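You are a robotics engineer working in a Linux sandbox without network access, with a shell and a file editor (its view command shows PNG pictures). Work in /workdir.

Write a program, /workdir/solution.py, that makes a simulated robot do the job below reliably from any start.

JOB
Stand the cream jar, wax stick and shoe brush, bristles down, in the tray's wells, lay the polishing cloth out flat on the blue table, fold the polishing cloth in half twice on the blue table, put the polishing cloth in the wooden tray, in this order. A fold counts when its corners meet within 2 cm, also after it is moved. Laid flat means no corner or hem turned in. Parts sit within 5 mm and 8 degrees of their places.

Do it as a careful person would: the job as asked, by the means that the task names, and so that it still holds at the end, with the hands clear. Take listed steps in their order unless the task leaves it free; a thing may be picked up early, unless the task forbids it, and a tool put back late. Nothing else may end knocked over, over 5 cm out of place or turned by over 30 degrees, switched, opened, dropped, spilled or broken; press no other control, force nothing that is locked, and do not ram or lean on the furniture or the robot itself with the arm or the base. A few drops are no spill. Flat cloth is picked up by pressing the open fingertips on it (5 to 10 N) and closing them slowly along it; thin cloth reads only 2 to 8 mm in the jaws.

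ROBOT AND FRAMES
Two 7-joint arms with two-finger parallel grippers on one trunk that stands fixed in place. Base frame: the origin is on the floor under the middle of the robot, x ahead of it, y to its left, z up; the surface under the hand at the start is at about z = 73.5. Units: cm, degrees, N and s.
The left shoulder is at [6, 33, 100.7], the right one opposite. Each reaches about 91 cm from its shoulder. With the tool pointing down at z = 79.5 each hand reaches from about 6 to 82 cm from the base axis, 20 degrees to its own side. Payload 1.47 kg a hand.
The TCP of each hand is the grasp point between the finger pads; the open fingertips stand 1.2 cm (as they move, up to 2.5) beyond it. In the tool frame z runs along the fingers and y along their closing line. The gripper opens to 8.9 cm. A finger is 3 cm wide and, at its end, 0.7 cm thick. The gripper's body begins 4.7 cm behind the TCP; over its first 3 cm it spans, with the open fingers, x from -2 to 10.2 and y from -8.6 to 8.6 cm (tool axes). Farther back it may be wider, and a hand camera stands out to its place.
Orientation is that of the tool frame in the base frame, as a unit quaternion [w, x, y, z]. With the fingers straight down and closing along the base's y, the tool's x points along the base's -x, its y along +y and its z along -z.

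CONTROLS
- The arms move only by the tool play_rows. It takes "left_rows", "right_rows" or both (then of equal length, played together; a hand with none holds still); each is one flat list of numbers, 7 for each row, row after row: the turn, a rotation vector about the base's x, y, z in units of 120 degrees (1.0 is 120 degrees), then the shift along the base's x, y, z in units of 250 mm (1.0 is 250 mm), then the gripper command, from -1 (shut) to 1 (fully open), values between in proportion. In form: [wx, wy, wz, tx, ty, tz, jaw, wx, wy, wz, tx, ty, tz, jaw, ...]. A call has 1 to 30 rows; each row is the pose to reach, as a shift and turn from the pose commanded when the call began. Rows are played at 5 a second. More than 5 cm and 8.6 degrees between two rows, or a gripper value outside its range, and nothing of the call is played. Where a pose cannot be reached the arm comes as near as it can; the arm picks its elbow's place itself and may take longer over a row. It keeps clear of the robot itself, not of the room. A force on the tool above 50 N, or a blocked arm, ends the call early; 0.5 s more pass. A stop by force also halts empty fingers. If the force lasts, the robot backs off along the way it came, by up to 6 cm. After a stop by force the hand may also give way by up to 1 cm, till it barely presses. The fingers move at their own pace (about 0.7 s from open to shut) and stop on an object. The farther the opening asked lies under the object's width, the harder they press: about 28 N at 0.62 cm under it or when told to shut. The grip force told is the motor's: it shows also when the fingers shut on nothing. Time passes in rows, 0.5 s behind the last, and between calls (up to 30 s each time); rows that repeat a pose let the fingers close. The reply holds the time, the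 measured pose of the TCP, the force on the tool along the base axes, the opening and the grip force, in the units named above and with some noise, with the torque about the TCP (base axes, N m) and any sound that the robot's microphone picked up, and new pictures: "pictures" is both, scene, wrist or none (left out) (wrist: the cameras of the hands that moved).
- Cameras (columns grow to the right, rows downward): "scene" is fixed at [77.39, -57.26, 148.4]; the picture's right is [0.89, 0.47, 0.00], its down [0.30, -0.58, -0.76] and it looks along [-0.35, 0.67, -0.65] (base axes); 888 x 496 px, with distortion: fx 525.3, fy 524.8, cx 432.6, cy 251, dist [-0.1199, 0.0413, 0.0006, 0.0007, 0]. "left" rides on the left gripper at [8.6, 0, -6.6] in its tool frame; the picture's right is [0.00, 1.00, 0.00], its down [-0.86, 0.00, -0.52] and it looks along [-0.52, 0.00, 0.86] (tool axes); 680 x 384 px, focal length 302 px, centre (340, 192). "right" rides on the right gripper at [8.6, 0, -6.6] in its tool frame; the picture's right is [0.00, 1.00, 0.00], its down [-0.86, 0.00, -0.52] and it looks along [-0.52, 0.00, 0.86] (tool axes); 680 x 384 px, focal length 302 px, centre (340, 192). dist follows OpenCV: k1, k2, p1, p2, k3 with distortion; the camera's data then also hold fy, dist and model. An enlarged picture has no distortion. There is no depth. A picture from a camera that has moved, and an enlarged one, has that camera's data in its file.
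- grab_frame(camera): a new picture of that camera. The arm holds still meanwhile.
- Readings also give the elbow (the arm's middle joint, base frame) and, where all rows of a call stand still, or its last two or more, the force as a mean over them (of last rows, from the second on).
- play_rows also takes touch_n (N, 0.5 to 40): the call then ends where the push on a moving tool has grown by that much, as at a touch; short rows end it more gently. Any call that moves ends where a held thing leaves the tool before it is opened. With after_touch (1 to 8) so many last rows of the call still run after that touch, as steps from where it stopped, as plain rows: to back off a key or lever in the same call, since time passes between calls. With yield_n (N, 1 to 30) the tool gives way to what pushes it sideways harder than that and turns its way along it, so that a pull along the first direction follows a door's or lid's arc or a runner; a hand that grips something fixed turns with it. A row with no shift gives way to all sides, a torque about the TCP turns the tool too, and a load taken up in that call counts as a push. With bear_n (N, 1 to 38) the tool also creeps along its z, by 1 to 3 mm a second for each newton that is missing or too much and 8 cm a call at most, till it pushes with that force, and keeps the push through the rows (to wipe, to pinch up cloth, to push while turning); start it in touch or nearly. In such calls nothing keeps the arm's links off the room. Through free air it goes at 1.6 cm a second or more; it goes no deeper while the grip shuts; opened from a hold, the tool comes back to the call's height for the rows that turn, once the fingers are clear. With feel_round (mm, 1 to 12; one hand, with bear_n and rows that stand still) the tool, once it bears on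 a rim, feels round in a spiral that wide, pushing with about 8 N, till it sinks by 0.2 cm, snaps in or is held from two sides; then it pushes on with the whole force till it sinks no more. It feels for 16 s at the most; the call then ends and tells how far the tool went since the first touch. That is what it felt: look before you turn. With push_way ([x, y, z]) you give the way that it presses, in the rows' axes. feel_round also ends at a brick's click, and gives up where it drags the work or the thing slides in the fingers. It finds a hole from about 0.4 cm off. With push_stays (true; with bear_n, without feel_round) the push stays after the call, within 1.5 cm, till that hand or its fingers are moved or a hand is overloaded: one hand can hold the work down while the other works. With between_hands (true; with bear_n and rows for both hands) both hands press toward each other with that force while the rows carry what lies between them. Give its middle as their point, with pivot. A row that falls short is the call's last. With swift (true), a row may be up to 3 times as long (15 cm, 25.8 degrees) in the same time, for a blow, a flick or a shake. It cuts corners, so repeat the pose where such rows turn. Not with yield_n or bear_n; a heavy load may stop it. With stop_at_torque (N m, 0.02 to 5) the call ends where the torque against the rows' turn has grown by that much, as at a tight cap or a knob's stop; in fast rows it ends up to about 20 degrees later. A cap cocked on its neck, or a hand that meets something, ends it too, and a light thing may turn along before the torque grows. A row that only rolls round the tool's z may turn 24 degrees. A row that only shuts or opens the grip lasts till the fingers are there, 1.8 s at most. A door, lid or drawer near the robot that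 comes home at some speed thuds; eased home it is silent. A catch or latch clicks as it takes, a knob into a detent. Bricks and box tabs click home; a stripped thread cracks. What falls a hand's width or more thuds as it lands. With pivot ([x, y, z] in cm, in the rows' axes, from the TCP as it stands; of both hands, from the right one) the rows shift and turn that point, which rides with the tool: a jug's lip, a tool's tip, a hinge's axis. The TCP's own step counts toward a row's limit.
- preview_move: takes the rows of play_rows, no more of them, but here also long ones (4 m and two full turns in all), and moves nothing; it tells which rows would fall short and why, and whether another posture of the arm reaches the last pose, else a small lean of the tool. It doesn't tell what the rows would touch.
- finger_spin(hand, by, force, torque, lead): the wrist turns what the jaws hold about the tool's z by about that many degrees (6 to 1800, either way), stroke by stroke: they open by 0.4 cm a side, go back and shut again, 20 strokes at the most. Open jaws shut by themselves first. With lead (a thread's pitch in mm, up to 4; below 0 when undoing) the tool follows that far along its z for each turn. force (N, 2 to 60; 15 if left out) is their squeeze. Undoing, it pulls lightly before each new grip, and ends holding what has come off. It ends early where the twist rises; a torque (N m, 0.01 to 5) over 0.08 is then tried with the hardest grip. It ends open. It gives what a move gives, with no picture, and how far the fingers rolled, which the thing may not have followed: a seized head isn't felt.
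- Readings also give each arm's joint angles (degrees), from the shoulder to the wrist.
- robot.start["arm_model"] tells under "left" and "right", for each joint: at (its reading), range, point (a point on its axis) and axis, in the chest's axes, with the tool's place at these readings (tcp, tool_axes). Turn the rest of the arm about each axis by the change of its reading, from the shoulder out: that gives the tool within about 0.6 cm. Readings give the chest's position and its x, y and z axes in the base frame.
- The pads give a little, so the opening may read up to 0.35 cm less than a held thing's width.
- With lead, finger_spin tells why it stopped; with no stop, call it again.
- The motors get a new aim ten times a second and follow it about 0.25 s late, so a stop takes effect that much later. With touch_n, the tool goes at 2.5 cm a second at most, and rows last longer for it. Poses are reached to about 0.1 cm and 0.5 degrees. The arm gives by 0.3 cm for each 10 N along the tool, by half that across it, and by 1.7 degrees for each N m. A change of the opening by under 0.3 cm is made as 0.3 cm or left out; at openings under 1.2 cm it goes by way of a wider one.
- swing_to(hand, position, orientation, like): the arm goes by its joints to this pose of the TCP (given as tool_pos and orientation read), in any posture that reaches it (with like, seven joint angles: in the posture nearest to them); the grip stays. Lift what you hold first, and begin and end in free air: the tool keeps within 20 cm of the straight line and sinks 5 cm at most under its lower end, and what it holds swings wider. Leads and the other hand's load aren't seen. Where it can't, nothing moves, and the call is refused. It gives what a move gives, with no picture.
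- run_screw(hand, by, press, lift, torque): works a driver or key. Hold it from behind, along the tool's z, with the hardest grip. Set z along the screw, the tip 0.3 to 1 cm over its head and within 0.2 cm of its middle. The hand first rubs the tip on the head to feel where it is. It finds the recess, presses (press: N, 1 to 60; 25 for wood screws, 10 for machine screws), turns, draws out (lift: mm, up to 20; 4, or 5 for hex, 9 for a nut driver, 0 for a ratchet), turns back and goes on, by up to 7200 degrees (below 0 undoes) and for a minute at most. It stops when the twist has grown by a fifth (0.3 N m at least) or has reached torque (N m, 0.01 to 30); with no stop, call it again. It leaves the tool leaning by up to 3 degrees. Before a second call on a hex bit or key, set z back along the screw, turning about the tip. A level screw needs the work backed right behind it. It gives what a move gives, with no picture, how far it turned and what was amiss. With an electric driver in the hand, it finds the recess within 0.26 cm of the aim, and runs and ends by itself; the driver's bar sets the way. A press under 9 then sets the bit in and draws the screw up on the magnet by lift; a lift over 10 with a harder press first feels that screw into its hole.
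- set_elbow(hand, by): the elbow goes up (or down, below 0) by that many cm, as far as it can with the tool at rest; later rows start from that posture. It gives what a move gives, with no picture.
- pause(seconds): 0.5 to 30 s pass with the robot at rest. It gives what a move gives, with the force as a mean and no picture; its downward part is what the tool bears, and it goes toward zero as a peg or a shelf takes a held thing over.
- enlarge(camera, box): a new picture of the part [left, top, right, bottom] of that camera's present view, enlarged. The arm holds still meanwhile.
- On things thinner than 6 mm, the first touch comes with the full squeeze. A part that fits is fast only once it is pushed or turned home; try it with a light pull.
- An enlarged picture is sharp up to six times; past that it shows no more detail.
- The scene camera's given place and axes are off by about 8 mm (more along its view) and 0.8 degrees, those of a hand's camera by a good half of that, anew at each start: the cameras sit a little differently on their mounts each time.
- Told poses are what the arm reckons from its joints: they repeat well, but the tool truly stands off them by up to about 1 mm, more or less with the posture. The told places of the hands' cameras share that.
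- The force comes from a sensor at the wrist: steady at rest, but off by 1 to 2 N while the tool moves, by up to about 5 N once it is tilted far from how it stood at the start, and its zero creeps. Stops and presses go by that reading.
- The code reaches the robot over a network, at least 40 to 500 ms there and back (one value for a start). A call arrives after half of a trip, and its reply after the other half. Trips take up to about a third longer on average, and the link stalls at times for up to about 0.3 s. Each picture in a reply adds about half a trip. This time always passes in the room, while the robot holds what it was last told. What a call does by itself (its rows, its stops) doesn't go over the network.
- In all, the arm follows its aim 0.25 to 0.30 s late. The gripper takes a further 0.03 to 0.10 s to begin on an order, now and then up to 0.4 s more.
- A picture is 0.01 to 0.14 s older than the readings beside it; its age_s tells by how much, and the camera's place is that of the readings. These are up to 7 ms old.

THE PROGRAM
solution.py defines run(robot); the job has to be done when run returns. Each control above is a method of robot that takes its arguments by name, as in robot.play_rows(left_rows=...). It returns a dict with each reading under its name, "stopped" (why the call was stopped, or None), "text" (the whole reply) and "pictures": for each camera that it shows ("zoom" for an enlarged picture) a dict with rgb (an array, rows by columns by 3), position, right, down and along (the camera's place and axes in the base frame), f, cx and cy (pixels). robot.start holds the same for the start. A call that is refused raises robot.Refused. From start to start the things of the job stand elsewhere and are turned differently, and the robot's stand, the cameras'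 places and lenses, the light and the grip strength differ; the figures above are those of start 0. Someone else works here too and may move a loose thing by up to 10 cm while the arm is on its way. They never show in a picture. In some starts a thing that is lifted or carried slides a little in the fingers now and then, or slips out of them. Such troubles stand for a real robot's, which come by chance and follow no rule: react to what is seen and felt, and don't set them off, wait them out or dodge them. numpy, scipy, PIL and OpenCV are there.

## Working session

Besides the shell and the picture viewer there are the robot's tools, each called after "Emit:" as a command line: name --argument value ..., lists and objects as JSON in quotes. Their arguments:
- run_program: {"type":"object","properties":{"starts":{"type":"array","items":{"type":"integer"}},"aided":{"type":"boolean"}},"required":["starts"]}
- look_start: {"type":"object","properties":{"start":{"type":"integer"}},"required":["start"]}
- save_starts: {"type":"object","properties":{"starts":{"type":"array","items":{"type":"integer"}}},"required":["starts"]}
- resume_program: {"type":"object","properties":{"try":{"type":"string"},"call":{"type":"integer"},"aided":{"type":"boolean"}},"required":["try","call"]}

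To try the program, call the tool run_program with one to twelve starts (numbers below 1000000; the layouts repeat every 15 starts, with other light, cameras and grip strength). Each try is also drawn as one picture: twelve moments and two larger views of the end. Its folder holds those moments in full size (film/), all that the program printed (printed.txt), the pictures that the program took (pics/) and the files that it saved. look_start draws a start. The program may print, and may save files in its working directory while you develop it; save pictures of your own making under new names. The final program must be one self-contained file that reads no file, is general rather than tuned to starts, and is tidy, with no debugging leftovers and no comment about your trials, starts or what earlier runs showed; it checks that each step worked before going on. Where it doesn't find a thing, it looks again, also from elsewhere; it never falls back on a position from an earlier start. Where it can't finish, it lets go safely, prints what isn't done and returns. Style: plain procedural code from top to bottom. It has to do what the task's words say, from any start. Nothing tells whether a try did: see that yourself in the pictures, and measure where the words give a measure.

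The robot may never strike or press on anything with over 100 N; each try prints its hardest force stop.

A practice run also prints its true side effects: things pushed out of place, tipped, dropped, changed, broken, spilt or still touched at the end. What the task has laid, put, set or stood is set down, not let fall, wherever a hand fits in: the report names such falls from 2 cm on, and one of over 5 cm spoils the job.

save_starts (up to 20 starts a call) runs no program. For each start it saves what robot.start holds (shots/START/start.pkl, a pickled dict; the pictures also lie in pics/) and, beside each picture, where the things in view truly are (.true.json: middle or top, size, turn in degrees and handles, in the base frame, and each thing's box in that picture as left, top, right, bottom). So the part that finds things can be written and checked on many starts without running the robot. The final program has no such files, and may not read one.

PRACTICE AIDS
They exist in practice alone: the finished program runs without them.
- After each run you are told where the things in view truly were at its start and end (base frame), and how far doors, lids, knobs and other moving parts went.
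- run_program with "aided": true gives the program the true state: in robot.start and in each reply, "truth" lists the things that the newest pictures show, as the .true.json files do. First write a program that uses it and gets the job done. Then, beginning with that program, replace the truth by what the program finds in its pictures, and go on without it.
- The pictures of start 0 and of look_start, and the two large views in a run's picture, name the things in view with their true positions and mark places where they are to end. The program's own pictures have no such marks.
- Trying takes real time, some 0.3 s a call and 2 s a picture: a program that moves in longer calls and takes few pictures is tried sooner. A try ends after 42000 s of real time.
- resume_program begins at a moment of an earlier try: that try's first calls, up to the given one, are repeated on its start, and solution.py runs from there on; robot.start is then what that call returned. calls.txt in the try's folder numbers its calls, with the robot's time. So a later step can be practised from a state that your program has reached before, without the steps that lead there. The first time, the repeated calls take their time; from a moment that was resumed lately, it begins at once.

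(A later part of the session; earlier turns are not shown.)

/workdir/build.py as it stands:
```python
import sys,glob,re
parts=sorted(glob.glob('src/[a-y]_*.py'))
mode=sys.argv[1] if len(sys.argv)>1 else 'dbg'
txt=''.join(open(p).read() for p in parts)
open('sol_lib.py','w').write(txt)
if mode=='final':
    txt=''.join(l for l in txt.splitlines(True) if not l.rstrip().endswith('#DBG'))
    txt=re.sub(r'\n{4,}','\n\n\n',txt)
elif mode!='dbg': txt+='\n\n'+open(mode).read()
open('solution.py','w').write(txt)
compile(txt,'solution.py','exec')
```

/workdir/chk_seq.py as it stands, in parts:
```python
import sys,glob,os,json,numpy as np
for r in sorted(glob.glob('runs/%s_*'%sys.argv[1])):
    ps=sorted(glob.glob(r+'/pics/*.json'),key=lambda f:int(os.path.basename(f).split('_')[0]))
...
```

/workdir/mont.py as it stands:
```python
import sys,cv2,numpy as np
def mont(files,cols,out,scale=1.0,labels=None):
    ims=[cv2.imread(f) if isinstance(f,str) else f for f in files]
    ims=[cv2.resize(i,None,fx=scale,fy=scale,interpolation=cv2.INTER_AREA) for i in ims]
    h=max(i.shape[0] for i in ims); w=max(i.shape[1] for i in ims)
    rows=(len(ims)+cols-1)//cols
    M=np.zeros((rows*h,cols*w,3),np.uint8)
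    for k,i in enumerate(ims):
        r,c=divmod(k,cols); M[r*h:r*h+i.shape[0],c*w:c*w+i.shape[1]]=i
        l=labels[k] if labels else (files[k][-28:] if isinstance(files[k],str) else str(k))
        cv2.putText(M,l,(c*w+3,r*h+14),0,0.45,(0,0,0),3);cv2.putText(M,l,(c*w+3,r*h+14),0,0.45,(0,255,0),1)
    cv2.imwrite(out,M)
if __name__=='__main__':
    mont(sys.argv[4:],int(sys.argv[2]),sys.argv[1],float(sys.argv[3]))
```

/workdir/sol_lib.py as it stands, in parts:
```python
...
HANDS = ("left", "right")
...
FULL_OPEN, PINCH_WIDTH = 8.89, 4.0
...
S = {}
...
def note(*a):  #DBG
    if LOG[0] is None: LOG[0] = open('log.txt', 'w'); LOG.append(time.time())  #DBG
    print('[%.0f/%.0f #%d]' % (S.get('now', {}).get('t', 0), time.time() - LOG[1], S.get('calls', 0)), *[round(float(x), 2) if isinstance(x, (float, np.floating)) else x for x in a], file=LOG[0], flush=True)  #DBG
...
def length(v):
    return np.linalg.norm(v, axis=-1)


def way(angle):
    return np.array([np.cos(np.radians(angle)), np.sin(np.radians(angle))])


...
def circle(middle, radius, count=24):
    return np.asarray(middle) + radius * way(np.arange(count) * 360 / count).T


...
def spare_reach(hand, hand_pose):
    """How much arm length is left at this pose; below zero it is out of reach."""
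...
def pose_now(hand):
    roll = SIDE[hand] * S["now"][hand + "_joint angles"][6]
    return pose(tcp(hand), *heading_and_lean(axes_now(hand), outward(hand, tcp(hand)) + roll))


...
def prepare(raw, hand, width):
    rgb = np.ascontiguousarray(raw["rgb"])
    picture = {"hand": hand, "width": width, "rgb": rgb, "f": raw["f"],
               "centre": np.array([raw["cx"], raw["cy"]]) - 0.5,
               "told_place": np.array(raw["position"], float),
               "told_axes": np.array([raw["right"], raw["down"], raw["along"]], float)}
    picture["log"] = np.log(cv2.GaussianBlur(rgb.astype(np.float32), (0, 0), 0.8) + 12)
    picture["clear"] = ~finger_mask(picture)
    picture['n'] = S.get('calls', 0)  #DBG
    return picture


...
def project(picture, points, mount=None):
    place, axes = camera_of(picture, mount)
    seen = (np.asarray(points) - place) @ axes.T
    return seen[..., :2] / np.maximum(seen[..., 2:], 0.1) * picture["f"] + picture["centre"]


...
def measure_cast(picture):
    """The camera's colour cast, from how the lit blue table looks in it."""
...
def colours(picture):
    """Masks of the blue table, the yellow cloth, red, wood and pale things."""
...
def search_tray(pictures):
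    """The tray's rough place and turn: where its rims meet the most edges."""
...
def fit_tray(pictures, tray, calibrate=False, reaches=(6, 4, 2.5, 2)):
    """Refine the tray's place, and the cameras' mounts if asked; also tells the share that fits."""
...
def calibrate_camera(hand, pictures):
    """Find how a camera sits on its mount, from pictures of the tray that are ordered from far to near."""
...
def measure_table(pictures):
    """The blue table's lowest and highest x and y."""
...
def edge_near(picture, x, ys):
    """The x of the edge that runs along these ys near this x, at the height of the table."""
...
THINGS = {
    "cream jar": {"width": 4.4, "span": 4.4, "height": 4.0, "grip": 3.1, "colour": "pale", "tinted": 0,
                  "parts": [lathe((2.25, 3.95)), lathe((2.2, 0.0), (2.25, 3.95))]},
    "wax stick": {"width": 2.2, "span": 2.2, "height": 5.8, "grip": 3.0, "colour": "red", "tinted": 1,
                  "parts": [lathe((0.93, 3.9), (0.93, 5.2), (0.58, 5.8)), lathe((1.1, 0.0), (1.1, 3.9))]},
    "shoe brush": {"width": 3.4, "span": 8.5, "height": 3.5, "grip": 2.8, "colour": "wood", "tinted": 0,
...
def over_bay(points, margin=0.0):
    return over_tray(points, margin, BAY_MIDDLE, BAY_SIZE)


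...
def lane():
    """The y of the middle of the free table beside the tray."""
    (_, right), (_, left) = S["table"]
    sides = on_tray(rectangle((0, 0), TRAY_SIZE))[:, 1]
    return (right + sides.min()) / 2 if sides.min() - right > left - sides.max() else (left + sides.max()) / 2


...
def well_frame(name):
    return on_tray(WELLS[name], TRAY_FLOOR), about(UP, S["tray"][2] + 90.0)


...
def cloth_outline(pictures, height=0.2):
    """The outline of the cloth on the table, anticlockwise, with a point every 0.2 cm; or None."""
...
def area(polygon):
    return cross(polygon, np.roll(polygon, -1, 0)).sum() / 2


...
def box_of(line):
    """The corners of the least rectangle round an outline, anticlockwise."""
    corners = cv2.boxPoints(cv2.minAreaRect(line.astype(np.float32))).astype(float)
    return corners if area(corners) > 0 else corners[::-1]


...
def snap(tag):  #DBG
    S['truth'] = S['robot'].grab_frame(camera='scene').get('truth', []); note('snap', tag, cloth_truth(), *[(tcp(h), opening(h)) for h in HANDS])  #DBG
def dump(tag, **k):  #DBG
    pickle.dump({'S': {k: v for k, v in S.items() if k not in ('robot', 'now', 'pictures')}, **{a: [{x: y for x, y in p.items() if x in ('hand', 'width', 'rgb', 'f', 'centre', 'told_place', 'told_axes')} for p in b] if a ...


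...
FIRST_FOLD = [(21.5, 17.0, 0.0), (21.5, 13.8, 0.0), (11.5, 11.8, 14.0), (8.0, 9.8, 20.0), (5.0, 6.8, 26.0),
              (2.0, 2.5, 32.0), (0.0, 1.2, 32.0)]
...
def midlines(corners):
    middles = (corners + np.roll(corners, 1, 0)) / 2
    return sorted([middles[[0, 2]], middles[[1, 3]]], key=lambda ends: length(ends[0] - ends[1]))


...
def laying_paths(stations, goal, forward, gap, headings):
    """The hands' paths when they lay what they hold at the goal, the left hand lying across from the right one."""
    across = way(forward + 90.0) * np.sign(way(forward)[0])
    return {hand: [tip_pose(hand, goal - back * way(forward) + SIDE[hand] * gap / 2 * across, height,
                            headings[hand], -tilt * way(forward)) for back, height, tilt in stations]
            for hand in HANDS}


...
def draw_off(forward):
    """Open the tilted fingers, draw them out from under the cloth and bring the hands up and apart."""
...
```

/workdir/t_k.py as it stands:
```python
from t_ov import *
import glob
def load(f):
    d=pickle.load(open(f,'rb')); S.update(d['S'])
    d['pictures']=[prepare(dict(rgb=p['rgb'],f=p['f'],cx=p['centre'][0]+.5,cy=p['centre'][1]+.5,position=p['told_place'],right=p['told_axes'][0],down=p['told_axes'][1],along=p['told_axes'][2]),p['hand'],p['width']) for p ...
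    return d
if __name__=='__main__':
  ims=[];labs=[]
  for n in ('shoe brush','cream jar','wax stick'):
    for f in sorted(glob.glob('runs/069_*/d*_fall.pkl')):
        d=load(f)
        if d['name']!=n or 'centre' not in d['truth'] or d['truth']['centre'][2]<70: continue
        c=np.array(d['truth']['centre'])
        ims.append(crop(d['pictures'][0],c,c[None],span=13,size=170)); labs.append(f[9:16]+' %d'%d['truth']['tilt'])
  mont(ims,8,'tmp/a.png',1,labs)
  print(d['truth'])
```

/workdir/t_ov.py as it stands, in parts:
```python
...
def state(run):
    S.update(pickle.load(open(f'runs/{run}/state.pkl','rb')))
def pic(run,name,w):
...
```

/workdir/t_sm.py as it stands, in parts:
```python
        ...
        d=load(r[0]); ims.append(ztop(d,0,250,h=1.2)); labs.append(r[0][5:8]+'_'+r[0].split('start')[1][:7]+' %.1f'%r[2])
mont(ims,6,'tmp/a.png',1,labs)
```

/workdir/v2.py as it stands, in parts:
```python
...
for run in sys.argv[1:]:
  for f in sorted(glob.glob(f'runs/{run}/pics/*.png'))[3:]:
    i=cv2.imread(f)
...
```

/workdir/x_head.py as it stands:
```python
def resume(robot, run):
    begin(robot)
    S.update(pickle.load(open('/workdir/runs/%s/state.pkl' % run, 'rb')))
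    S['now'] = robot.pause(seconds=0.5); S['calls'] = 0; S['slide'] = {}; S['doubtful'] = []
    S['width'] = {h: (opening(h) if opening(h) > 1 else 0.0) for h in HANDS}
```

```bash
cd /workdir && ls runs/*/d*_see.pkl | cut -d/ -f2 | cut -d_ -f1 | uniq -c | tr '\n' ' '; cat dev.py; cat x1.py; cat x_head.py; cat lg.sh; cat src/y_main.py | sed -n 1,90p; nproc; free -g | head -2
```

```text
      5 038       2 041       2 043       2 044       2 046       3 047       1 048       3 049       6 050       2 051       4 052       5 053      82 062       6 071     147 080      89 082     131 086      99 087       4 088     101 090 import json,cv2,numpy as np,glob,pickle
np.set_printoptions(precision=2,suppress=True,linewidth=200)
def load(f):
    d=json.load(open(f[:-4]+'.json'))
    for k in ('position','right','down','along'): d[k]=np.array(d[k])
    d['rgb']=cv2.imread(f)[:,:,::-1].copy();d['file']=f;return d
def truth(layout):
    T={}
    for c in ['scene','right','left']:
        for t in json.load(open(f'shots/{layout%15}/pics/000_{c}.true.json'))['things']:
            T.setdefault(t['name'],t)
    return T
def ray(p,u):
    u=np.array([[u]],float)
    if 'dist' in p: x,y=cv2.undistortPoints(u,np.array([[p['f'],0,p['cx']],[0,p['fy'],p['cy']],[0,0,1]]),np.array(p['dist'],float))[0,0]
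    else: x,y=(u[0,0]-[p['cx'],p['cy']])/p['f']
    d=p['right']*x+p['down']*y+p['along'];return d/np.linalg.norm(d)
def tri(obs):
    A=0;b=0
    for p,u in obs:
        d=ray(p,u);M=np.eye(3)-np.outer(d,d);A=A+M;b=b+M@p['position']
    return np.linalg.solve(A,b)
def onz(p,u,z):
    d=ray(p,u);return p['position']+d*(z-p['position'][2])/d[2]
def run(robot):
    begin(robot)
    S['calls'] = 0
    survey(0)
    S['stood'] = ['cream jar', 'wax stick']
    print(stand_in_well('shoe brush'))
def resume(robot, run):
    begin(robot)
    S.update(pickle.load(open('/workdir/runs/%s/state.pkl' % run, 'rb')))
    S['now'] = robot.pause(seconds=0.5); S['calls'] = 0; S['slide'] = {}; S['doubtful'] = []
    S['width'] = {h: (opening(h) if opening(h) > 1 else 0.0) for h in HANDS}
#!/bin/bash
sed 's/array//g; s/np.float64//g; s/[()]//g; s/  */ /g; s/\[ /[/g; s/ ,/,/g' runs/$1/log.txt | cut -c1-${2:-260}


# ---------------------------------------------------------------- the job

STEPS = [f"stand the {name} in its well" for name in THINGS] + [
    "lay the cloth out flat", "fold the cloth in half twice", "put the cloth in the tray"]


def begin(robot):
    S.update(robot=robot, now=robot.start, z=73.5, width=dict.fromkeys(HANDS, FULL_OPEN), table=None, done=0,
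             drawn=0, frames={}, stood=[], carried={}, misses=[], slide={}, doubtful=[], alarm=np.zeros(2))


def fold_twice(line, leeway):
    """Fold the flat cloth in half twice; gives its outline if that worked, else None."""
    for _ in range(3):
        first_fold(line)
        line = see_cloth()
        if not is_folded(line, 0):
            break
    taken = is_neat(line, 1, leeway) and take_end(line, 1)
    line = see_cloth() if taken and second_fold(*taken) else None
    return line if is_neat(line, 2, leeway) else None


def put_in_tray(line, leeway):
    """Turn the folded cloth's open end to the table's edge and stow it; tells whether it lies folded in the bay."""
    taken = take_end(line, 2, forward=180.0)
    line = see_cloth() if taken and stow(taken[1]) else None
    return is_neat(line, 2, leeway) and over_bay(line, 0.3).mean() > 0.95


def do_steps():
    """Do the steps in their order, counting those that hold; a cloth that goes wrong is laid out anew."""
    for name in list(THINGS)[len(S["stood"]):]:
        if not stand_in_well(name):
            return
        S["stood"].append(name)
        S["done"] += 1
    pickle.dump({k: v for k, v in S.items() if k not in ('robot', 'now', 'pictures')}, open('state.pkl', 'wb'))  #DBG
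    for leeway in (2.05, 2.15, 2.25, 2.35, 2.45):
        note('ROUND')  #DBG
        S["done"] = len(THINGS)
        line = spread_cloth()
        if line is None:
            return
        S["done"] += 1
        line = fold_twice(line, leeway)
        if line is not None:
            S["done"] += 1
            if put_in_tray(line, leeway + 0.3):
                S["done"] += 1
                note('DONE', dists())  #DBG
                return


def set_down_what_is_held():
    for hand in HANDS:
        if S["now"][hand + "_grip_force"] > 5.0 and opening(hand) > EMPTY:
            touch_down(hand, tcp(hand)[2] - S["z"], step=0.5)
            let_go(hand)


def run(robot):
    begin(robot)
    for attempt in range(3):
        try:
            if survey(attempt):
                do_steps()
                break
        except robot.Refused as refusal:
            print("A call was refused:", refusal)
            set_down_what_is_held()
    park(*HANDS)
    print('t', S['now']['t'])  #DBG
    for step in STEPS[S["done"]:]:
        print("Not done:", step)
2
               total        used        free      shared  buff/cache   available
Mem:               3           0           3           0           0           3
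```

```bash
cd /workdir && cat > recon.py <<'E'
from t_k import *
import os
L.note=lambda *a:None
L.zooms=lambda l:None
def pics_of(run): return sorted(glob.glob(f'runs/{run}/pics/*.png'),key=lambda f:int(os.path.basename(f).split('_')[0]))
def P(f,hand=None): return prepare(dev.load(f),hand or ('left' if 'left' in os.path.basename(f) else 'right'),FULL_OPEN)
def recon(run):
    sf=f'runs/{run}/state.pkl'
    if os.path.exists(sf): S.update(pickle.load(open(sf,'rb'))); return
    S.update(z=73.5,table=None,mount=dict.fromkeys(HANDS,np.zeros(6)),width=dict.fromkeys(HANDS,FULL_OPEN),done=3,drawn=0,carried={},misses=[],slide={},doubtful=[],alarm=np.zeros(2))
    fs=pics_of(run)[3:10]
    pictures=[P(f) for f in fs[:2]]
    S['cast']={p['hand']:measure_cast(p) for p in pictures}
    S['table']=measure_table(pictures); over=P(fs[2]); S['tray']=search_tray(pictures)
    for hand,own in (('left',fs[3:5]),('right',fs[5:7])):
        pictures+=[P(f) for f in own]
        calibrate_camera(hand,[p for p in pictures if p['hand']==hand])
    S["tray"], quality = fit_tray(pictures, fit_tray(pictures[:2], S["tray"], reaches=(10, 6, 4, 2))[0], calibrate=True)
    S["table"] = measure_table(pictures[:2])
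    S["edge"] = edge_near(over, S["table"][0][0], np.arange(-20.0, 5.0, 0.5))
    S['stood']=list(THINGS); S['frames']={n:well_frame(n) for n in THINGS}
    print(run,S['tray'],quality,S['edge'])
    pickle.dump(dict(S),open(sf,'wb'))
if __name__=='__main__':
    import sys
    for r in sorted(glob.glob('runs/%s_*'%sys.argv[1])): recon(r[5:])
E
(python3 recon.py 092 & python3 recon.py 093; wait)
```

```text
092_start102 [51.99 20.   -0.03] 0.9523809523809523 33.980816520035795
092_start103 [51.97 19.99  0.14] 0.9420168067226891 34.04517237953357
092_start104 [51.98 25.   -0.06] 0.9511343804537522 33.8842202745802
092_start105 [51.97 20.03  0.18] 0.9097345132743363 34.12920153514743
092_start106 [52.02 24.95 -0.07] 0.950530035335689 33.98135345272451
092_start107 [51.98 19.99  0.1 ] 0.9528619528619529 34.071275163405744
092_start108 [51.91  9.96  0.2 ] 0.93929173693086 34.079200453839476
092_start109 [52.01 25.06  0.2 ] 0.922739244951712 34.068690594382254
092_start110 [52.04 19.97 -0.08] 0.9365895458440445 33.94331579649128
092_start111 [51.96 20.06  0.03] 0.9171917191719172 33.861846515301956
092_start112 [51.99 20.04  0.07] 0.9491242702251876 34.00436768277335
092_start113 [51.95 20.06  0.1 ] 0.9232067510548523 34.04209227828093
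093_start1017 [51.94 19.96  0.13] 0.9501661129568106 33.88952149997654
093_start114 [51.94 19.96  0.12] 0.931063829787234 34.080023026140765
093_start115 [51.98 20.02 -0.03] 0.9155172413793103 33.98648579224819
093_start116 [51.96 20.04  0.17] 0.9397590361445783 34.008030607440176
093_start2018 [51.84 19.97  0.19] 0.8816120906801007 34.05282935517836
093_start3019 [51.99 25.04  0.01] 0.9175355450236967 35.79999999999994
093_start4020 [52.01 20.03 -0.  ] 0.9350533807829181 34.024968436001984
093_start5021 [52.04 20.04  0.15] 0.9166666666666666 34.087407211099645
093_start6022 [51.91 19.98  0.08] 0.9275603663613655 33.828943518753206
093_start7023 [51.93  9.96  0.21] 0.9276094276094277 34.035272575132055
093_start8024 [51.99 24.97  0.15] 0.9290206648697215 34.06115802521373
093_start9025 [52.01 20.03 -0.08] 0.9385140905209223 33.86308720795874
```

```bash
cd /workdir && cat > t_y.py <<'E'
from recon import *
recon('093_start3019'); print(S['table'],S['cast'],S['mount'])
L.note=lambda *a:print(*a)
fs=pics_of('093_start3019')[3:10]; print(fs)
over=P(fs[2]); print(over['told_place'])
print(edge_near(over, S["table"][0][0], np.arange(-20.0, 5.0, 0.5)))
ims=[]
for f in fs[:3]:
    p=P(f); im=p['rgb'][:,:,::-1].copy(); ims.append(im.copy()); im[colours(p)['blue']]=(255,0,255)
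    for x,c in ((34,(0,255,0)),(35.8,(0,0,255))):
        for u in project(p,np.array([[x,y,73.5] for y in np.arange(-20,5,1.)])): cv2.circle(im,tuple(np.int32(u)),1,c,-1)
    ims.append(im)
mont(ims,2,'tmp/a.png',1)
E
python3 t_y.py; head -24 runs/093_start3019/calls.txt
```

```text
[[ 35.8 -26.6]
 [ 84.2  37.8]] {'left': array([-0.02, -0.06]), 'right': array([-0.01, -0.05])} {'left': array([-0.1 , -0.18,  0.61, -0.13,  0.46, -0.19]), 'right': array([ 0.27, -0.11,  1.52, -0.05,  0.37, -0.09])}
['runs/093_start3019/pics/004_left.png', 'runs/093_start3019/pics/005_right.png', 'runs/093_start3019/pics/012_right.png', 'runs/093_start3019/pics/016_left.png', 'runs/093_start3019/pics/018_left.png', 'runs/093_start3019/pics/022_right.png', 'runs/093_start3019/pics/027_right.png']
[ 35.89 -20.7   93.95]
edge 35.79999999999994 1 50
35.79999999999994
1 5.6 s play_rows
2 7.7 s play_rows
3 7.8 s grab_frame
4 8.0 s grab_frame
5 10.5 s play_rows
6 14.8 s play_rows
7 15.9 s pause
8 19.9 s play_rows
9 20.0 s grab_frame
10 24.6 s play_rows
11 28.5 s play_rows
12 28.6 s grab_frame
13 32.3 s play_rows
14 32.5 s grab_frame
15 35.2 s play_rows
16 39.6 s play_rows
17 39.7 s grab_frame
18 42.3 s play_rows
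19 43.1 s play_rows
20 44.0 s play_rows
21 44.1 s grab_frame
22 45.2 s play_rows
23 48.3 s play_rows
24 51.3 s swing_to
```

View /workdir/tmp/a.png

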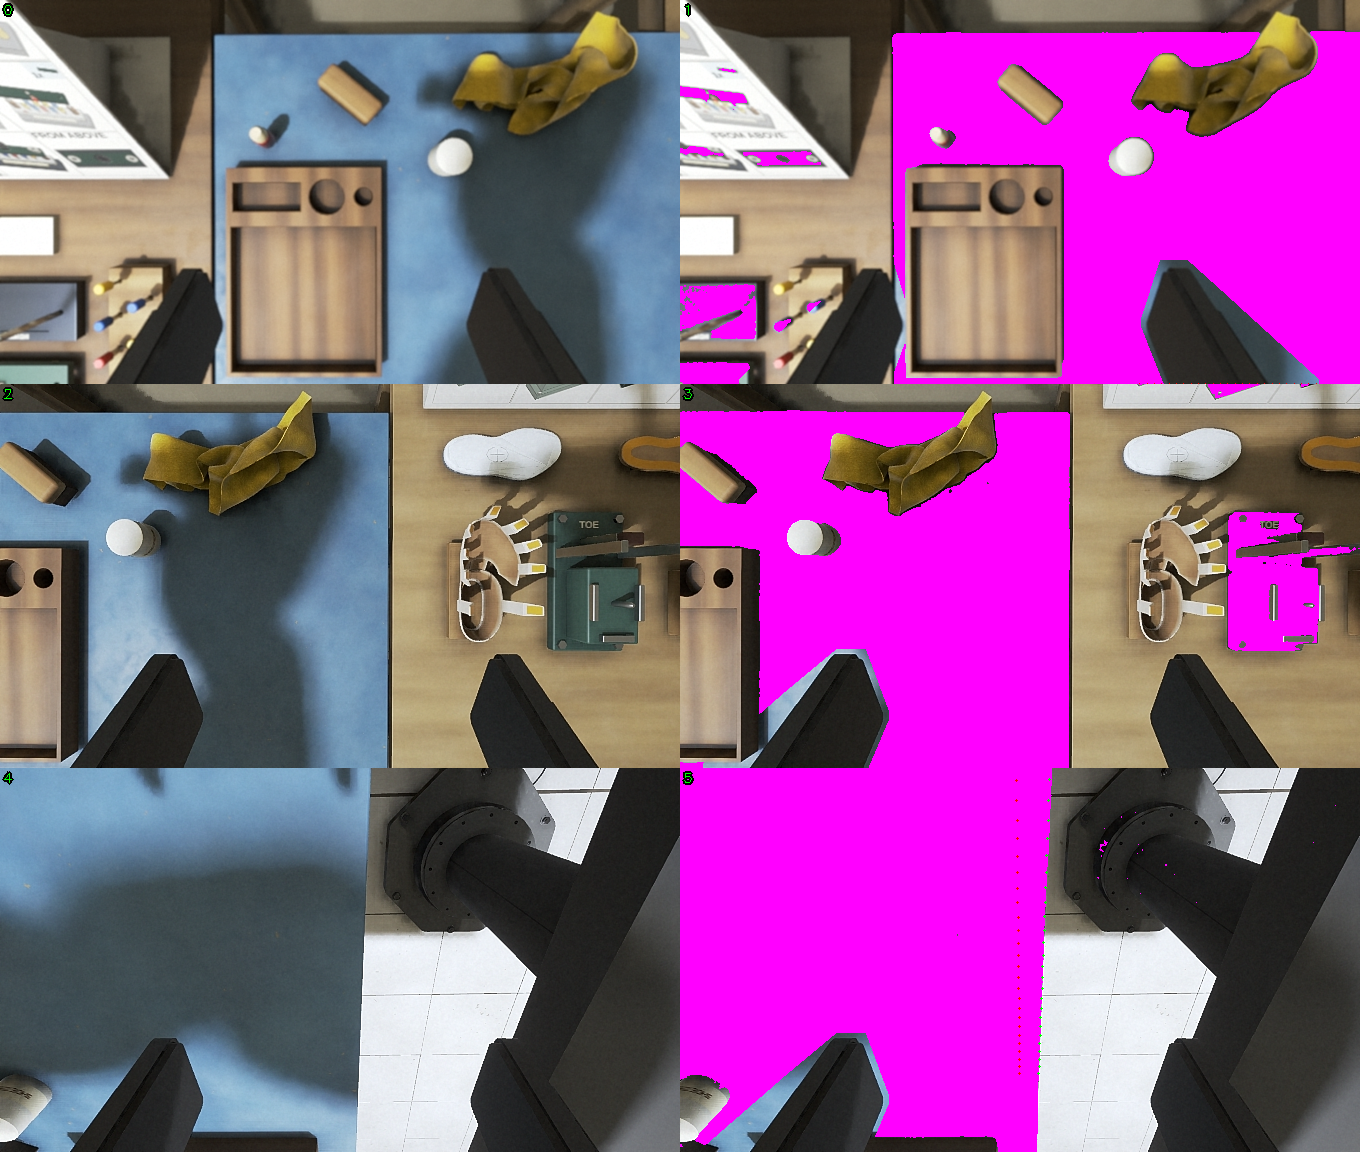

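```bash
cd /workdir && cat > t_y.py <<'E'
from recon import *
for run in ('093_start3019','093_start8024','093_start4020'):
    fs=pics_of(run); z=[i for i,f in enumerate(fs) if 'zoom' in f][-6]
    print(run,[(os.path.basename(f),dev.load(f)['position'].tolist()) for f in fs[z+6:z+10]])
v=[]
for f in sorted(glob.glob('runs/0[6-9]*/state.pkl')):
    s=pickle.load(open(f,'rb'))
    if 'edge' in s: v.append((round(s['table'][0][0],1),round(float(s['edge']),2),round(s['table'][1][0],1),round(s['table'][1][1]-s['table'][0][1],1)))
v=np.array(v); print(len(v))
for k in (0,2,3): print(np.unique(v[:,k],return_counts=True))
print(np.sort(v[:,1]))
recon('093_start3019')
for dy in (0,-5,-15):
  for edge in (34,35.8):
    goal=np.array([edge+22,lane()+6+dy])
    p=laying_paths(FIRST_FOLD,goal,65.0,26,dict.fromkeys(HANDS,-25.0))
    print(dy,edge,[(h,p[h][-1][0],p[h][-1][2]@way(65),p[h][-1][2]@way(-25),spare_reach(h,p[h][-1])) for h in HANDS])
E
python3 t_y.py
```

```text
093_start3019 [('249_left.png', [36.17, 11.34, 87.45]), ('250_right.png', [36.16, -17.41, 87.3]), ('260_left.png', [36.89, 11.34, 84.21]), ('261_right.png', [36.56, -17.49, 84.07])]
093_start8024 [('816_left.png', [34.42, 11.28, 87.44]), ('817_right.png', [34.34, -17.4, 87.26]), ('826_left.png', [35.13, 11.31, 84.18]), ('827_right.png', [35.07, -17.52, 84.11])]
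093_start4020 [('295_left.png', [34.28, 11.31, 87.4]), ('296_right.png', [34.32, -17.48, 87.24]), ('306_left.png', [34.97, 11.19, 84.22]), ('307_right.png', [34.96, -17.54, 84.02])]
81
(array([33.8, 34.2, 34.6, 35. , 35.4, 35.8]), array([ 4, 19, 26, 20, 10,  2]))
(array([84.2, 84.6]), array([75,  6]))
(array([64. , 64.4, 64.8, 65.2]), array([ 2, 52, 26,  1]))
[33.83 33.86 33.86 33.87 33.88 33.88 33.89 33.89 33.9  33.93 33.93 33.94 33.95 33.96 33.97 33.97 33.97 33.98 33.98 33.98 33.98 33.98 33.99 33.99 33.99 33.99 33.99 33.99 34.   34.   34.   34.   34.
 34.01 34.02 34.02 34.02 34.03 34.03 34.04 34.04 34.04 34.04 34.04 34.05 34.05 34.05 34.06 34.06 34.06 34.06 34.06 34.07 34.07 34.07 34.07 34.07 34.08 34.08 34.08 34.08 34.08 34.08 34.09 34.09 34.09
 34.1  34.1  34.1  34.1  34.11 34.12 34.13 34.13 34.13 34.14 34.15 34.19 34.21 34.22 35.8 ]
0 34 [('left', array([44.77,  6.89, 76.78]), np.float64(-32.0), np.float64(1.3660523488481757e-16), np.float64(25.870877832876104)), ('right', array([67.59, -4.42, 76.99]), np.float64(-16.707042034295103), np.float64(12.888965693925298), np.float64(2.12035973436339))]
0 35.8 [('left', array([46.57,  6.89, 76.78]), np.float64(-32.0), np.float64(1.3660523488481757e-16), np.float64(24.156435532558632)), ('right', array([69.23, -4.48, 76.99]), np.float64(-13.815999974593943), np.float64(15.663401389099127), np.float64(2.458983481452819))]
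-5 34 [('left', array([44.77,  1.89, 76.78]), np.float64(-32.0), np.float64(1.3660523488481757e-16), np.float64(24.10231658097937)), ('right', array([67.8 , -9.28, 76.94]), np.float64(-21.93274180583809), np.float64(9.728839214011089), np.float64(1.7540950535175668))]
-5 35.8 [('left', array([46.57,  1.89, 76.78]), np.float64(-32.0), np.float64(1.3660523488481757e-16), np.float64(22.452149654287332)), ('right', array([69.44, -9.33, 76.96]), np.float64(-19.17474169257126), np.float64(12.629835681739097), np.float64(2.066557795416486))]
-15 34 [('left', array([44.77, -8.11, 76.78]), np.float64(-32.0), np.float64(1.3660523488481757e-16), np.float64(19.263989002977546)), ('right', array([ 68.18, -19.13,  76.83]), np.float64(-29.560958354792604), np.float64(3.1703431758950025), np.float64(1.226511970085916))]
-15 35.8 [('left', array([46.57, -8.11, 76.78]), np.float64(-32.0), np.float64(1.3660523488481757e-16), np.float64(17.76698363625595)), ('right', array([ 69.82, -19.15,  76.87]), np.float64(-27.15986276186635), np.float64(6.369699483965628), np.float64(1.4489064141772303))]
```

```bash
cd /workdir && cat > t_z.py <<'E'
from recon import *
import sys
def measures(pictures,line):
    box=box_of(line); short,long=(length(a-b) for a,b in midlines(box))
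    rise=[]
    for p in pictures:
        own=cloth_outline([p])
        if own is None: rise.append(np.zeros(len(line))); continue
        d=np.array([cv2.pointPolygonTest(np.float32(own),q,True) for q in line.tolist()])
        rise.append(d)
    rise=ndimage.median_filter(np.max(rise,0),15,mode='wrap')
    inset=np.array([cv2.pointPolygonTest(np.float32(box),q,True) for q in line.tolist()])
    return dict(short=short,long=long,area=area(line),fill=area(line)/short/long,rise=rise.max(),mrise=np.sort(rise)[-100:].mean(),inset=inset.max())
out=[]
if sys.argv[1]=='a':
  for f in sorted(glob.glob('runs/0[89]*/d*_see.pkl')):
    d=load(f); line=d['line']
    if line is None or d['truth'] is None or over_bay(line.mean(0)): continue
    m=measures(d['pictures'],line); c=np.array(d['truth'][0]); D=cdist(c,c)+99*np.eye(4)
    m.update(f=f[5:],gap=D.min(1).max() if m['long']>22 else cdist(c,c).max(),top=d['truth'][2]-73.5); out.append(m)
else:
  for r in sorted(glob.glob('runs/09[23]_*')):
    recon(r[5:]); fs=pics_of(r[5:]); z=[i for i,f in enumerate(fs) if 'zoom' in f][::2]
    for k in z:
        ps=[P(f) for f in fs[k-3:k-1]]; line=cloth_outline(ps)
        if line is None or over_bay(line.mean(0)): continue
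        m=measures(ps,line); m.update(f=fs[k-3][5:],gap=-1,top=-1); out.append(m)
pickle.dump(out,open('tmp/meas_%s.pkl'%sys.argv[1],'wb'))
E
(python3 t_z.py a & python3 t_z.py b; wait); cat > t_z2.py <<'E'
import pickle,numpy as np
M=pickle.load(open('tmp/meas_a.pkl','rb'))+pickle.load(open('tmp/meas_b.pkl','rb'))
def show(m): print('%-36s'%m['f'],' '.join('%s %.2f'%(k,v) for k,v in m.items() if k!='f'))
for name,sel in (('one',lambda m:13.8<m['short']<15.9 and 28.5<m['long']<31.4 and m['area']>395),('two',lambda m:12.5<m['short'] and m['long']<16.6 and m['area']>165)):
    A=[m for m in M if sel(m)]; print(name,len(A))
    for k in ('area','fill','rise','mrise','inset','gap','top'): print(k,np.percentile([m[k] for m in A],[0,2,10,50,90,98,100]).round(2))
    for m in sorted(A,key=lambda m:m['fill'])[:8]: show(m)
    print('--')
    for m in sorted(A,key=lambda m:-m['rise'])[:6]: show(m)
    print('--')
    for m in sorted(A,key=lambda m:-m['gap'])[:5]: show(m)
    for m in A:
        if '3019' in m['f']: show(m)
E
python3 t_z2.py
```

```text
one 231
area [407.02 420.12 432.01 438.61 443.74 446.05 448.1 ]
fill [0.93 0.94 0.95 0.96 0.97 0.98 0.98]
rise [0.21 0.28 0.38 0.6  0.88 1.1  2.76]
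mrise [0.12 0.19 0.25 0.47 0.74 0.97 1.15]
inset [0.37 0.41 0.47 0.7  1.16 1.41 1.75]
gap [-1.   -1.   -1.    0.9   1.86  4.1   6.8 ]
top [-1.  -1.  -1.   1.3  1.8  2.2  2.5]
080_start30/d703_see.pkl             short 14.93 long 29.64 area 411.77 fill 0.93 rise 0.64 mrise 0.45 inset 1.29 gap 6.18 top 2.00
086_start72/d1395_see.pkl            short 14.95 long 30.19 area 420.60 fill 0.93 rise 1.06 mrise 0.74 inset 1.43 gap 1.63 top 2.20
080_start31/d769_see.pkl             short 14.97 long 29.99 area 420.47 fill 0.94 rise 0.81 mrise 0.67 inset 1.45 gap 1.85 top 1.70
080_start30/d713_see.pkl             short 14.70 long 29.75 area 409.86 fill 0.94 rise 0.79 mrise 0.42 inset 1.34 gap 5.88 top 2.10
080_start32/d661_see.pkl             short 15.09 long 30.72 area 435.04 fill 0.94 rise 0.81 mrise 0.74 inset 1.24 gap 1.52 top 1.60
080_start42/d365_see.pkl             short 15.00 long 30.76 area 433.26 fill 0.94 rise 0.84 mrise 0.60 inset 1.28 gap 0.95 top 1.70
087_start84/d304_see.pkl             short 15.09 long 30.82 area 437.34 fill 0.94 rise 0.81 mrise 0.51 inset 1.24 gap 1.26 top 1.70
080_start30/d730_see.pkl             short 14.76 long 29.31 area 407.02 fill 0.94 rise 0.80 mrise 0.48 inset 1.75 gap 6.07 top 2.10
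--
090_start101/d167_see.pkl            short 15.14 long 30.37 area 442.46 fill 0.96 rise 2.76 mrise 1.15 inset 0.57 gap 0.55 top 1.20
090_start101/d169_see.pkl            short 15.14 long 30.37 area 442.46 fill 0.96 rise 2.76 mrise 1.15 inset 0.57 gap 0.55 top 1.20
090_start101/d179_see.pkl            short 15.30 long 30.00 area 440.87 fill 0.96 rise 2.25 mrise 0.70 inset 0.66 gap 0.57 top 1.40
080_start30/d1075_see.pkl            short 15.10 long 30.08 area 434.87 fill 0.96 rise 1.11 mrise 0.80 inset 1.39 gap 1.63 top 1.40
082_start51/d850_see.pkl             short 14.88 long 29.71 area 421.86 fill 0.95 rise 1.10 mrise 1.04 inset 0.67 gap 0.83 top 1.60
082_start51/d863_see.pkl             short 14.77 long 29.98 area 425.87 fill 0.96 rise 1.10 mrise 1.02 inset 0.66 gap 1.05 top 1.60
--
082_start51/d582_see.pkl             short 14.80 long 30.59 area 438.89 fill 0.97 rise 0.83 mrise 0.65 inset 0.54 gap 6.80 top 2.20
082_start51/d592_see.pkl             short 14.80 long 30.30 area 431.40 fill 0.96 rise 0.83 mrise 0.59 inset 0.80 gap 6.46 top 2.10
080_start30/d703_see.pkl             short 14.93 long 29.64 area 411.77 fill 0.93 rise 0.64 mrise 0.45 inset 1.29 gap 6.18 top 2.00
080_start30/d730_see.pkl             short 14.76 long 29.31 area 407.02 fill 0.94 rise 0.80 mrise 0.48 inset 1.75 gap 6.07 top 2.10
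080_start30/d713_see.pkl             short 14.70 long 29.75 area 409.86 fill 0.94 rise 0.79 mrise 0.42 inset 1.34 gap 5.88 top 2.10
093_start3019/pics/231_left.png      short 15.38 long 29.83 area 436.80 fill 0.95 rise 0.65 mrise 0.57 inset 1.13 gap -1.00 top -1.00
two 318
area [167.3  216.9  219.74 224.21 227.69 229.71 232.44]
fill [0.8  0.92 0.94 0.96 0.97 0.97 0.98]
rise [0.21 0.25 0.4  0.61 0.99 1.21 4.84]
mrise [0.08 0.13 0.19 0.31 0.5  0.71 3.78]
inset [0.3  0.35 0.41 0.6  1.04 1.37 2.18]
gap [-1.   -1.    0.6   1.21  2.29 13.22 16.65]
top [-1.   -1.    1.27  1.6   2.4   3.    5.2 ]
082_start66/d279_see.pkl             short 14.28 long 14.69 area 167.30 fill 0.80 rise 2.85 mrise 1.88 inset 2.18 gap 0.88 top 5.20
080_start44/d507_see.pkl             short 15.09 long 16.20 area 223.05 fill 0.91 rise 0.70 mrise 0.23 inset 1.73 gap 1.95 top 2.20
080_start37/d517_see.pkl             short 15.20 long 16.30 area 226.44 fill 0.91 rise 0.85 mrise 0.29 inset 1.40 gap 2.01 top 2.30
080_start37/d477_see.pkl             short 15.10 long 16.15 area 224.14 fill 0.92 rise 0.83 mrise 0.32 inset 1.40 gap 2.75 top 2.30
082_start66/d290_see.pkl             short 14.90 long 15.29 area 209.74 fill 0.92 rise 0.39 mrise 0.20 inset 1.15 gap 1.60 top 2.40
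080_start43/d530_see.pkl             short 15.33 long 15.77 area 222.74 fill 0.92 rise 1.07 mrise 0.46 inset 1.29 gap 1.75 top 2.70
080_start44/d480_see.pkl             short 15.06 long 15.46 area 214.55 fill 0.92 rise 0.73 mrise 0.23 inset 1.42 gap 2.13 top 2.30
087_start84/d343_see.pkl             short 15.46 long 15.67 area 223.36 fill 0.92 rise 0.94 mrise 0.49 inset 1.17 gap 2.32 top 2.20
--
090_start101/d205_see.pkl            short 15.20 long 15.30 area 226.57 fill 0.97 rise 4.84 mrise 3.78 inset 0.50 gap 0.61 top 1.40
090_start101/d207_see.pkl            short 15.20 long 15.30 area 226.57 fill 0.97 rise 4.84 mrise 3.78 inset 0.50 gap 0.61 top 1.40
090_start101/d218_see.pkl            short 15.20 long 15.20 area 224.46 fill 0.97 rise 3.73 mrise 1.89 inset 0.60 gap 0.71 top 1.40
082_start66/d279_see.pkl             short 14.28 long 14.69 area 167.30 fill 0.80 rise 2.85 mrise 1.88 inset 2.18 gap 0.88 top 5.20
090_start101/d231_see.pkl            short 15.26 long 15.33 area 224.93 fill 0.96 rise 2.63 mrise 1.46 inset 0.63 gap 0.71 top 1.50
080_start35/d1158_see.pkl            short 15.17 long 15.47 area 219.99 fill 0.94 rise 1.32 mrise 0.37 inset 0.94 gap 1.20 top 3.00
--
080_start42/d771_see.pkl             short 15.24 long 16.07 area 227.97 fill 0.93 rise 0.52 mrise 0.37 inset 1.03 gap 16.65 top 2.60
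080_start42/d782_see.pkl             short 15.20 long 15.50 area 222.90 fill 0.95 rise 0.77 mrise 0.37 inset 1.09 gap 16.61 top 2.30
080_start42/d849_see.pkl             short 15.34 long 15.57 area 225.85 fill 0.95 rise 0.85 mrise 0.32 inset 0.52 gap 16.55 top 2.40
080_start42/d862_see.pkl             short 15.20 long 15.40 area 225.36 fill 0.96 rise 0.89 mrise 0.37 inset 0.45 gap 16.49 top 2.40
080_start42/d809_see.pkl             short 15.19 long 15.46 area 224.16 fill 0.95 rise 0.87 mrise 0.37 inset 0.47 gap 16.48 top 2.40
093_start3019/pics/274_left.png      short 15.12 long 15.67 area 228.52 fill 0.96 rise 0.81 mrise 0.46 inset 0.60 gap -1.00 top -1.00
```

```bash
cd /workdir && cat x_head.py > x1.py && cat >> x1.py <<'E'
def run(robot):
    resume(robot, '093_start3019')
    snap('before')
    robot.enlarge(camera='scene', box=[250, 120, 650, 400])
    note(*[pose_now(h) for h in HANDS])
    draw_off(65.0)
    snap('after')
    robot.enlarge(camera='scene', box=[250, 120, 650, 400])
E
python3 build.py x1.py
```

```text
(no output)
```

Emit:
resume_program --try "093_start3019" --call 189 --aided true

```text
start 3019: the program ran to its end; ended at 391 s after 8 calls; force stops 0; side effects: none; picture: runs/094_start3019/film.png
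truly, at the start (base frame, cm): shoe brush middle [74.9, 19.0, 75.2], turned 50.0 degrees; cream jar middle [66.7, 6.1, 75.5], turned 164.0 degrees; wax stick middle [69.4, 30.2, 76.4], turned -64.0 degrees; polishing cloth middle [76.6, -6.1, 75.2], its own corners [[73.5, 3.8, 73.6], [76.9, -4.7, 73.6], [86.9, -15.0, 73.4], [70.6, -2.5, 73.8]], 20% lying open; blue table top [59.0, 5.5, 73.5], turned 0.0 degrees; wooden tray top [48.5, 25.0, 74.1], turned -90.0 degrees; guide plate middle [29.0, 64.5, 75.3], turned -90.0 degrees; ninth strap end middle [58.6, -33.8, 82.3], turned to 125.0 degrees (shut 0.0, open 125.0); top plate middle [37.2, 64.5, 75.8], turned -90.0 degrees; rib rest middle [29.0, 64.5, 74.1], turned -90.0 degrees; medium punch middle [33.2, 49.0, 76.5], turned -90.0 degrees; medium punch middle [37.6, 49.0, 76.5], turned -90.0 degrees; large punch middle [42.0, 49.0, 76.5], turned -90.0 degrees; small punch middle [35.4, 45.0, 76.5], turned -90.0 degrees; die base middle [46.5, 64.5, 78.6], turned -90.0 degrees; small punch middle [39.8, 45.0, 76.5], turned -90.0 degrees
truly, at the end (base frame, cm): shoe brush middle [61.8, 29.8, 75.8], turned 90.0 degrees; cream jar middle [61.7, 21.9, 76.1], turned 75.0 degrees; wax stick middle [61.8, 17.1, 77.0], turned -155.0 degrees; polishing cloth middle [55.9, -5.2, 73.8], its own corners [[39.8, -5.4, 73.6], [40.0, -5.9, 75.3], [66.4, -17.9, 73.6], [67.0, -16.0, 73.6]], 51% lying open; blue table top [59.0, 5.5, 73.5], turned 0.0 degrees; wooden tray top [48.5, 25.0, 74.1], turned -90.0 degrees; wooden tray middle [52.0, 25.0, 74.8], turned -90.0 degrees; second strap end middle [64.5, -33.3, 82.2], turned to 125.0 degrees (shut 0.0, open 125.0); small punch middle [44.2, 45.0, 76.5], turned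 -90.0 degrees; small punch middle [39.8, 45.0, 76.5], turned -90.0 degrees; medium punch middle [48.6, 45.0, 76.5], turned -90.0 degrees; small punch middle [35.4, 45.0, 76.5], turned -90.0 degrees; ninth strap end middle [58.6, -33.8, 82.3], turned to 125.0 degrees (shut 0.0, open 125.0); punch rack middle [42.0, 47.0, 74.6], turned -90.0 degrees; medium punch middle [46.4, 49.0, 76.5], turned -90.0 degrees; large punch middle [42.0, 49.0, 76.5], turned -90.0 degrees
truly, parts that move: ninth strap end turns from 0 (shut) to 125 (open) degrees: 125 at the start, 125 to 125 on the way, 125 at the end; eighth strap end turns from 0 (shut) to 125 (open) degrees: 125 at the start, 125 to 125 on the way, 125 at the end; seventh strap end turns from 0 (shut) to 125 (open) degrees: 125 at the start, 125 to 125 on the way, 125 at the end; sixth strap end turns from 0 (shut) to 125 (open) degrees: 125 at the start, 125 to 125 on the way, 125 at the end; window handle turns from 0 (shut) to 90 (open) degrees: 0 at the start, 0 to 0 on the way, 0 at the end; fifth strap end turns from 0 (shut) to 125 (open) degrees: 125 at the start, 125 to 125 on the way, 125 at the end; second strap end turns from 0 (shut) to 125 (open) degrees: 125 at the start, 125 to 125 on the way, 125 at the end
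```

```bash
cd /workdir && ./lg.sh 094_start3019 400; ls runs/094_start3019/pics; python3 mont.py tmp/a.png 2 0.85 runs/094_start3019/pics/*zoom.png
```

```text
[384/0 #0] snap before [[39.7, -5.4, 73.6], [39.9, -5.9, 75.3], [66.4, -17.9, 73.6], [67.0, -16.0, 73.6]], 0.49, 76.5 [47.07, 6.62, 76.7 ], 0.23 [68.75, -4.22, 77.01], 0.23
[384/2 #0] [47.07, 6.62, 76.7 ], -25.122283334139023, [-13.37, -29.03] [68.75, -4.22, 77.01], -24.767063085650022, [6.75, -19.76]
[391/19 #3] snap after [[39.8, -5.4, 73.6], [40.0, -5.9, 75.3], [66.4, -17.9, 73.6], [67.0, -16.0, 73.6]], 0.51, 75.6 [44.5, 12.93, 86.74], 2.56 [74.12, -2.4, 86.95], 2.56
228_scene.json
228_scene.png
229_zoom.json
229_zoom.png
233_scene.json
233_scene.png
234_zoom.json
234_zoom.png
```

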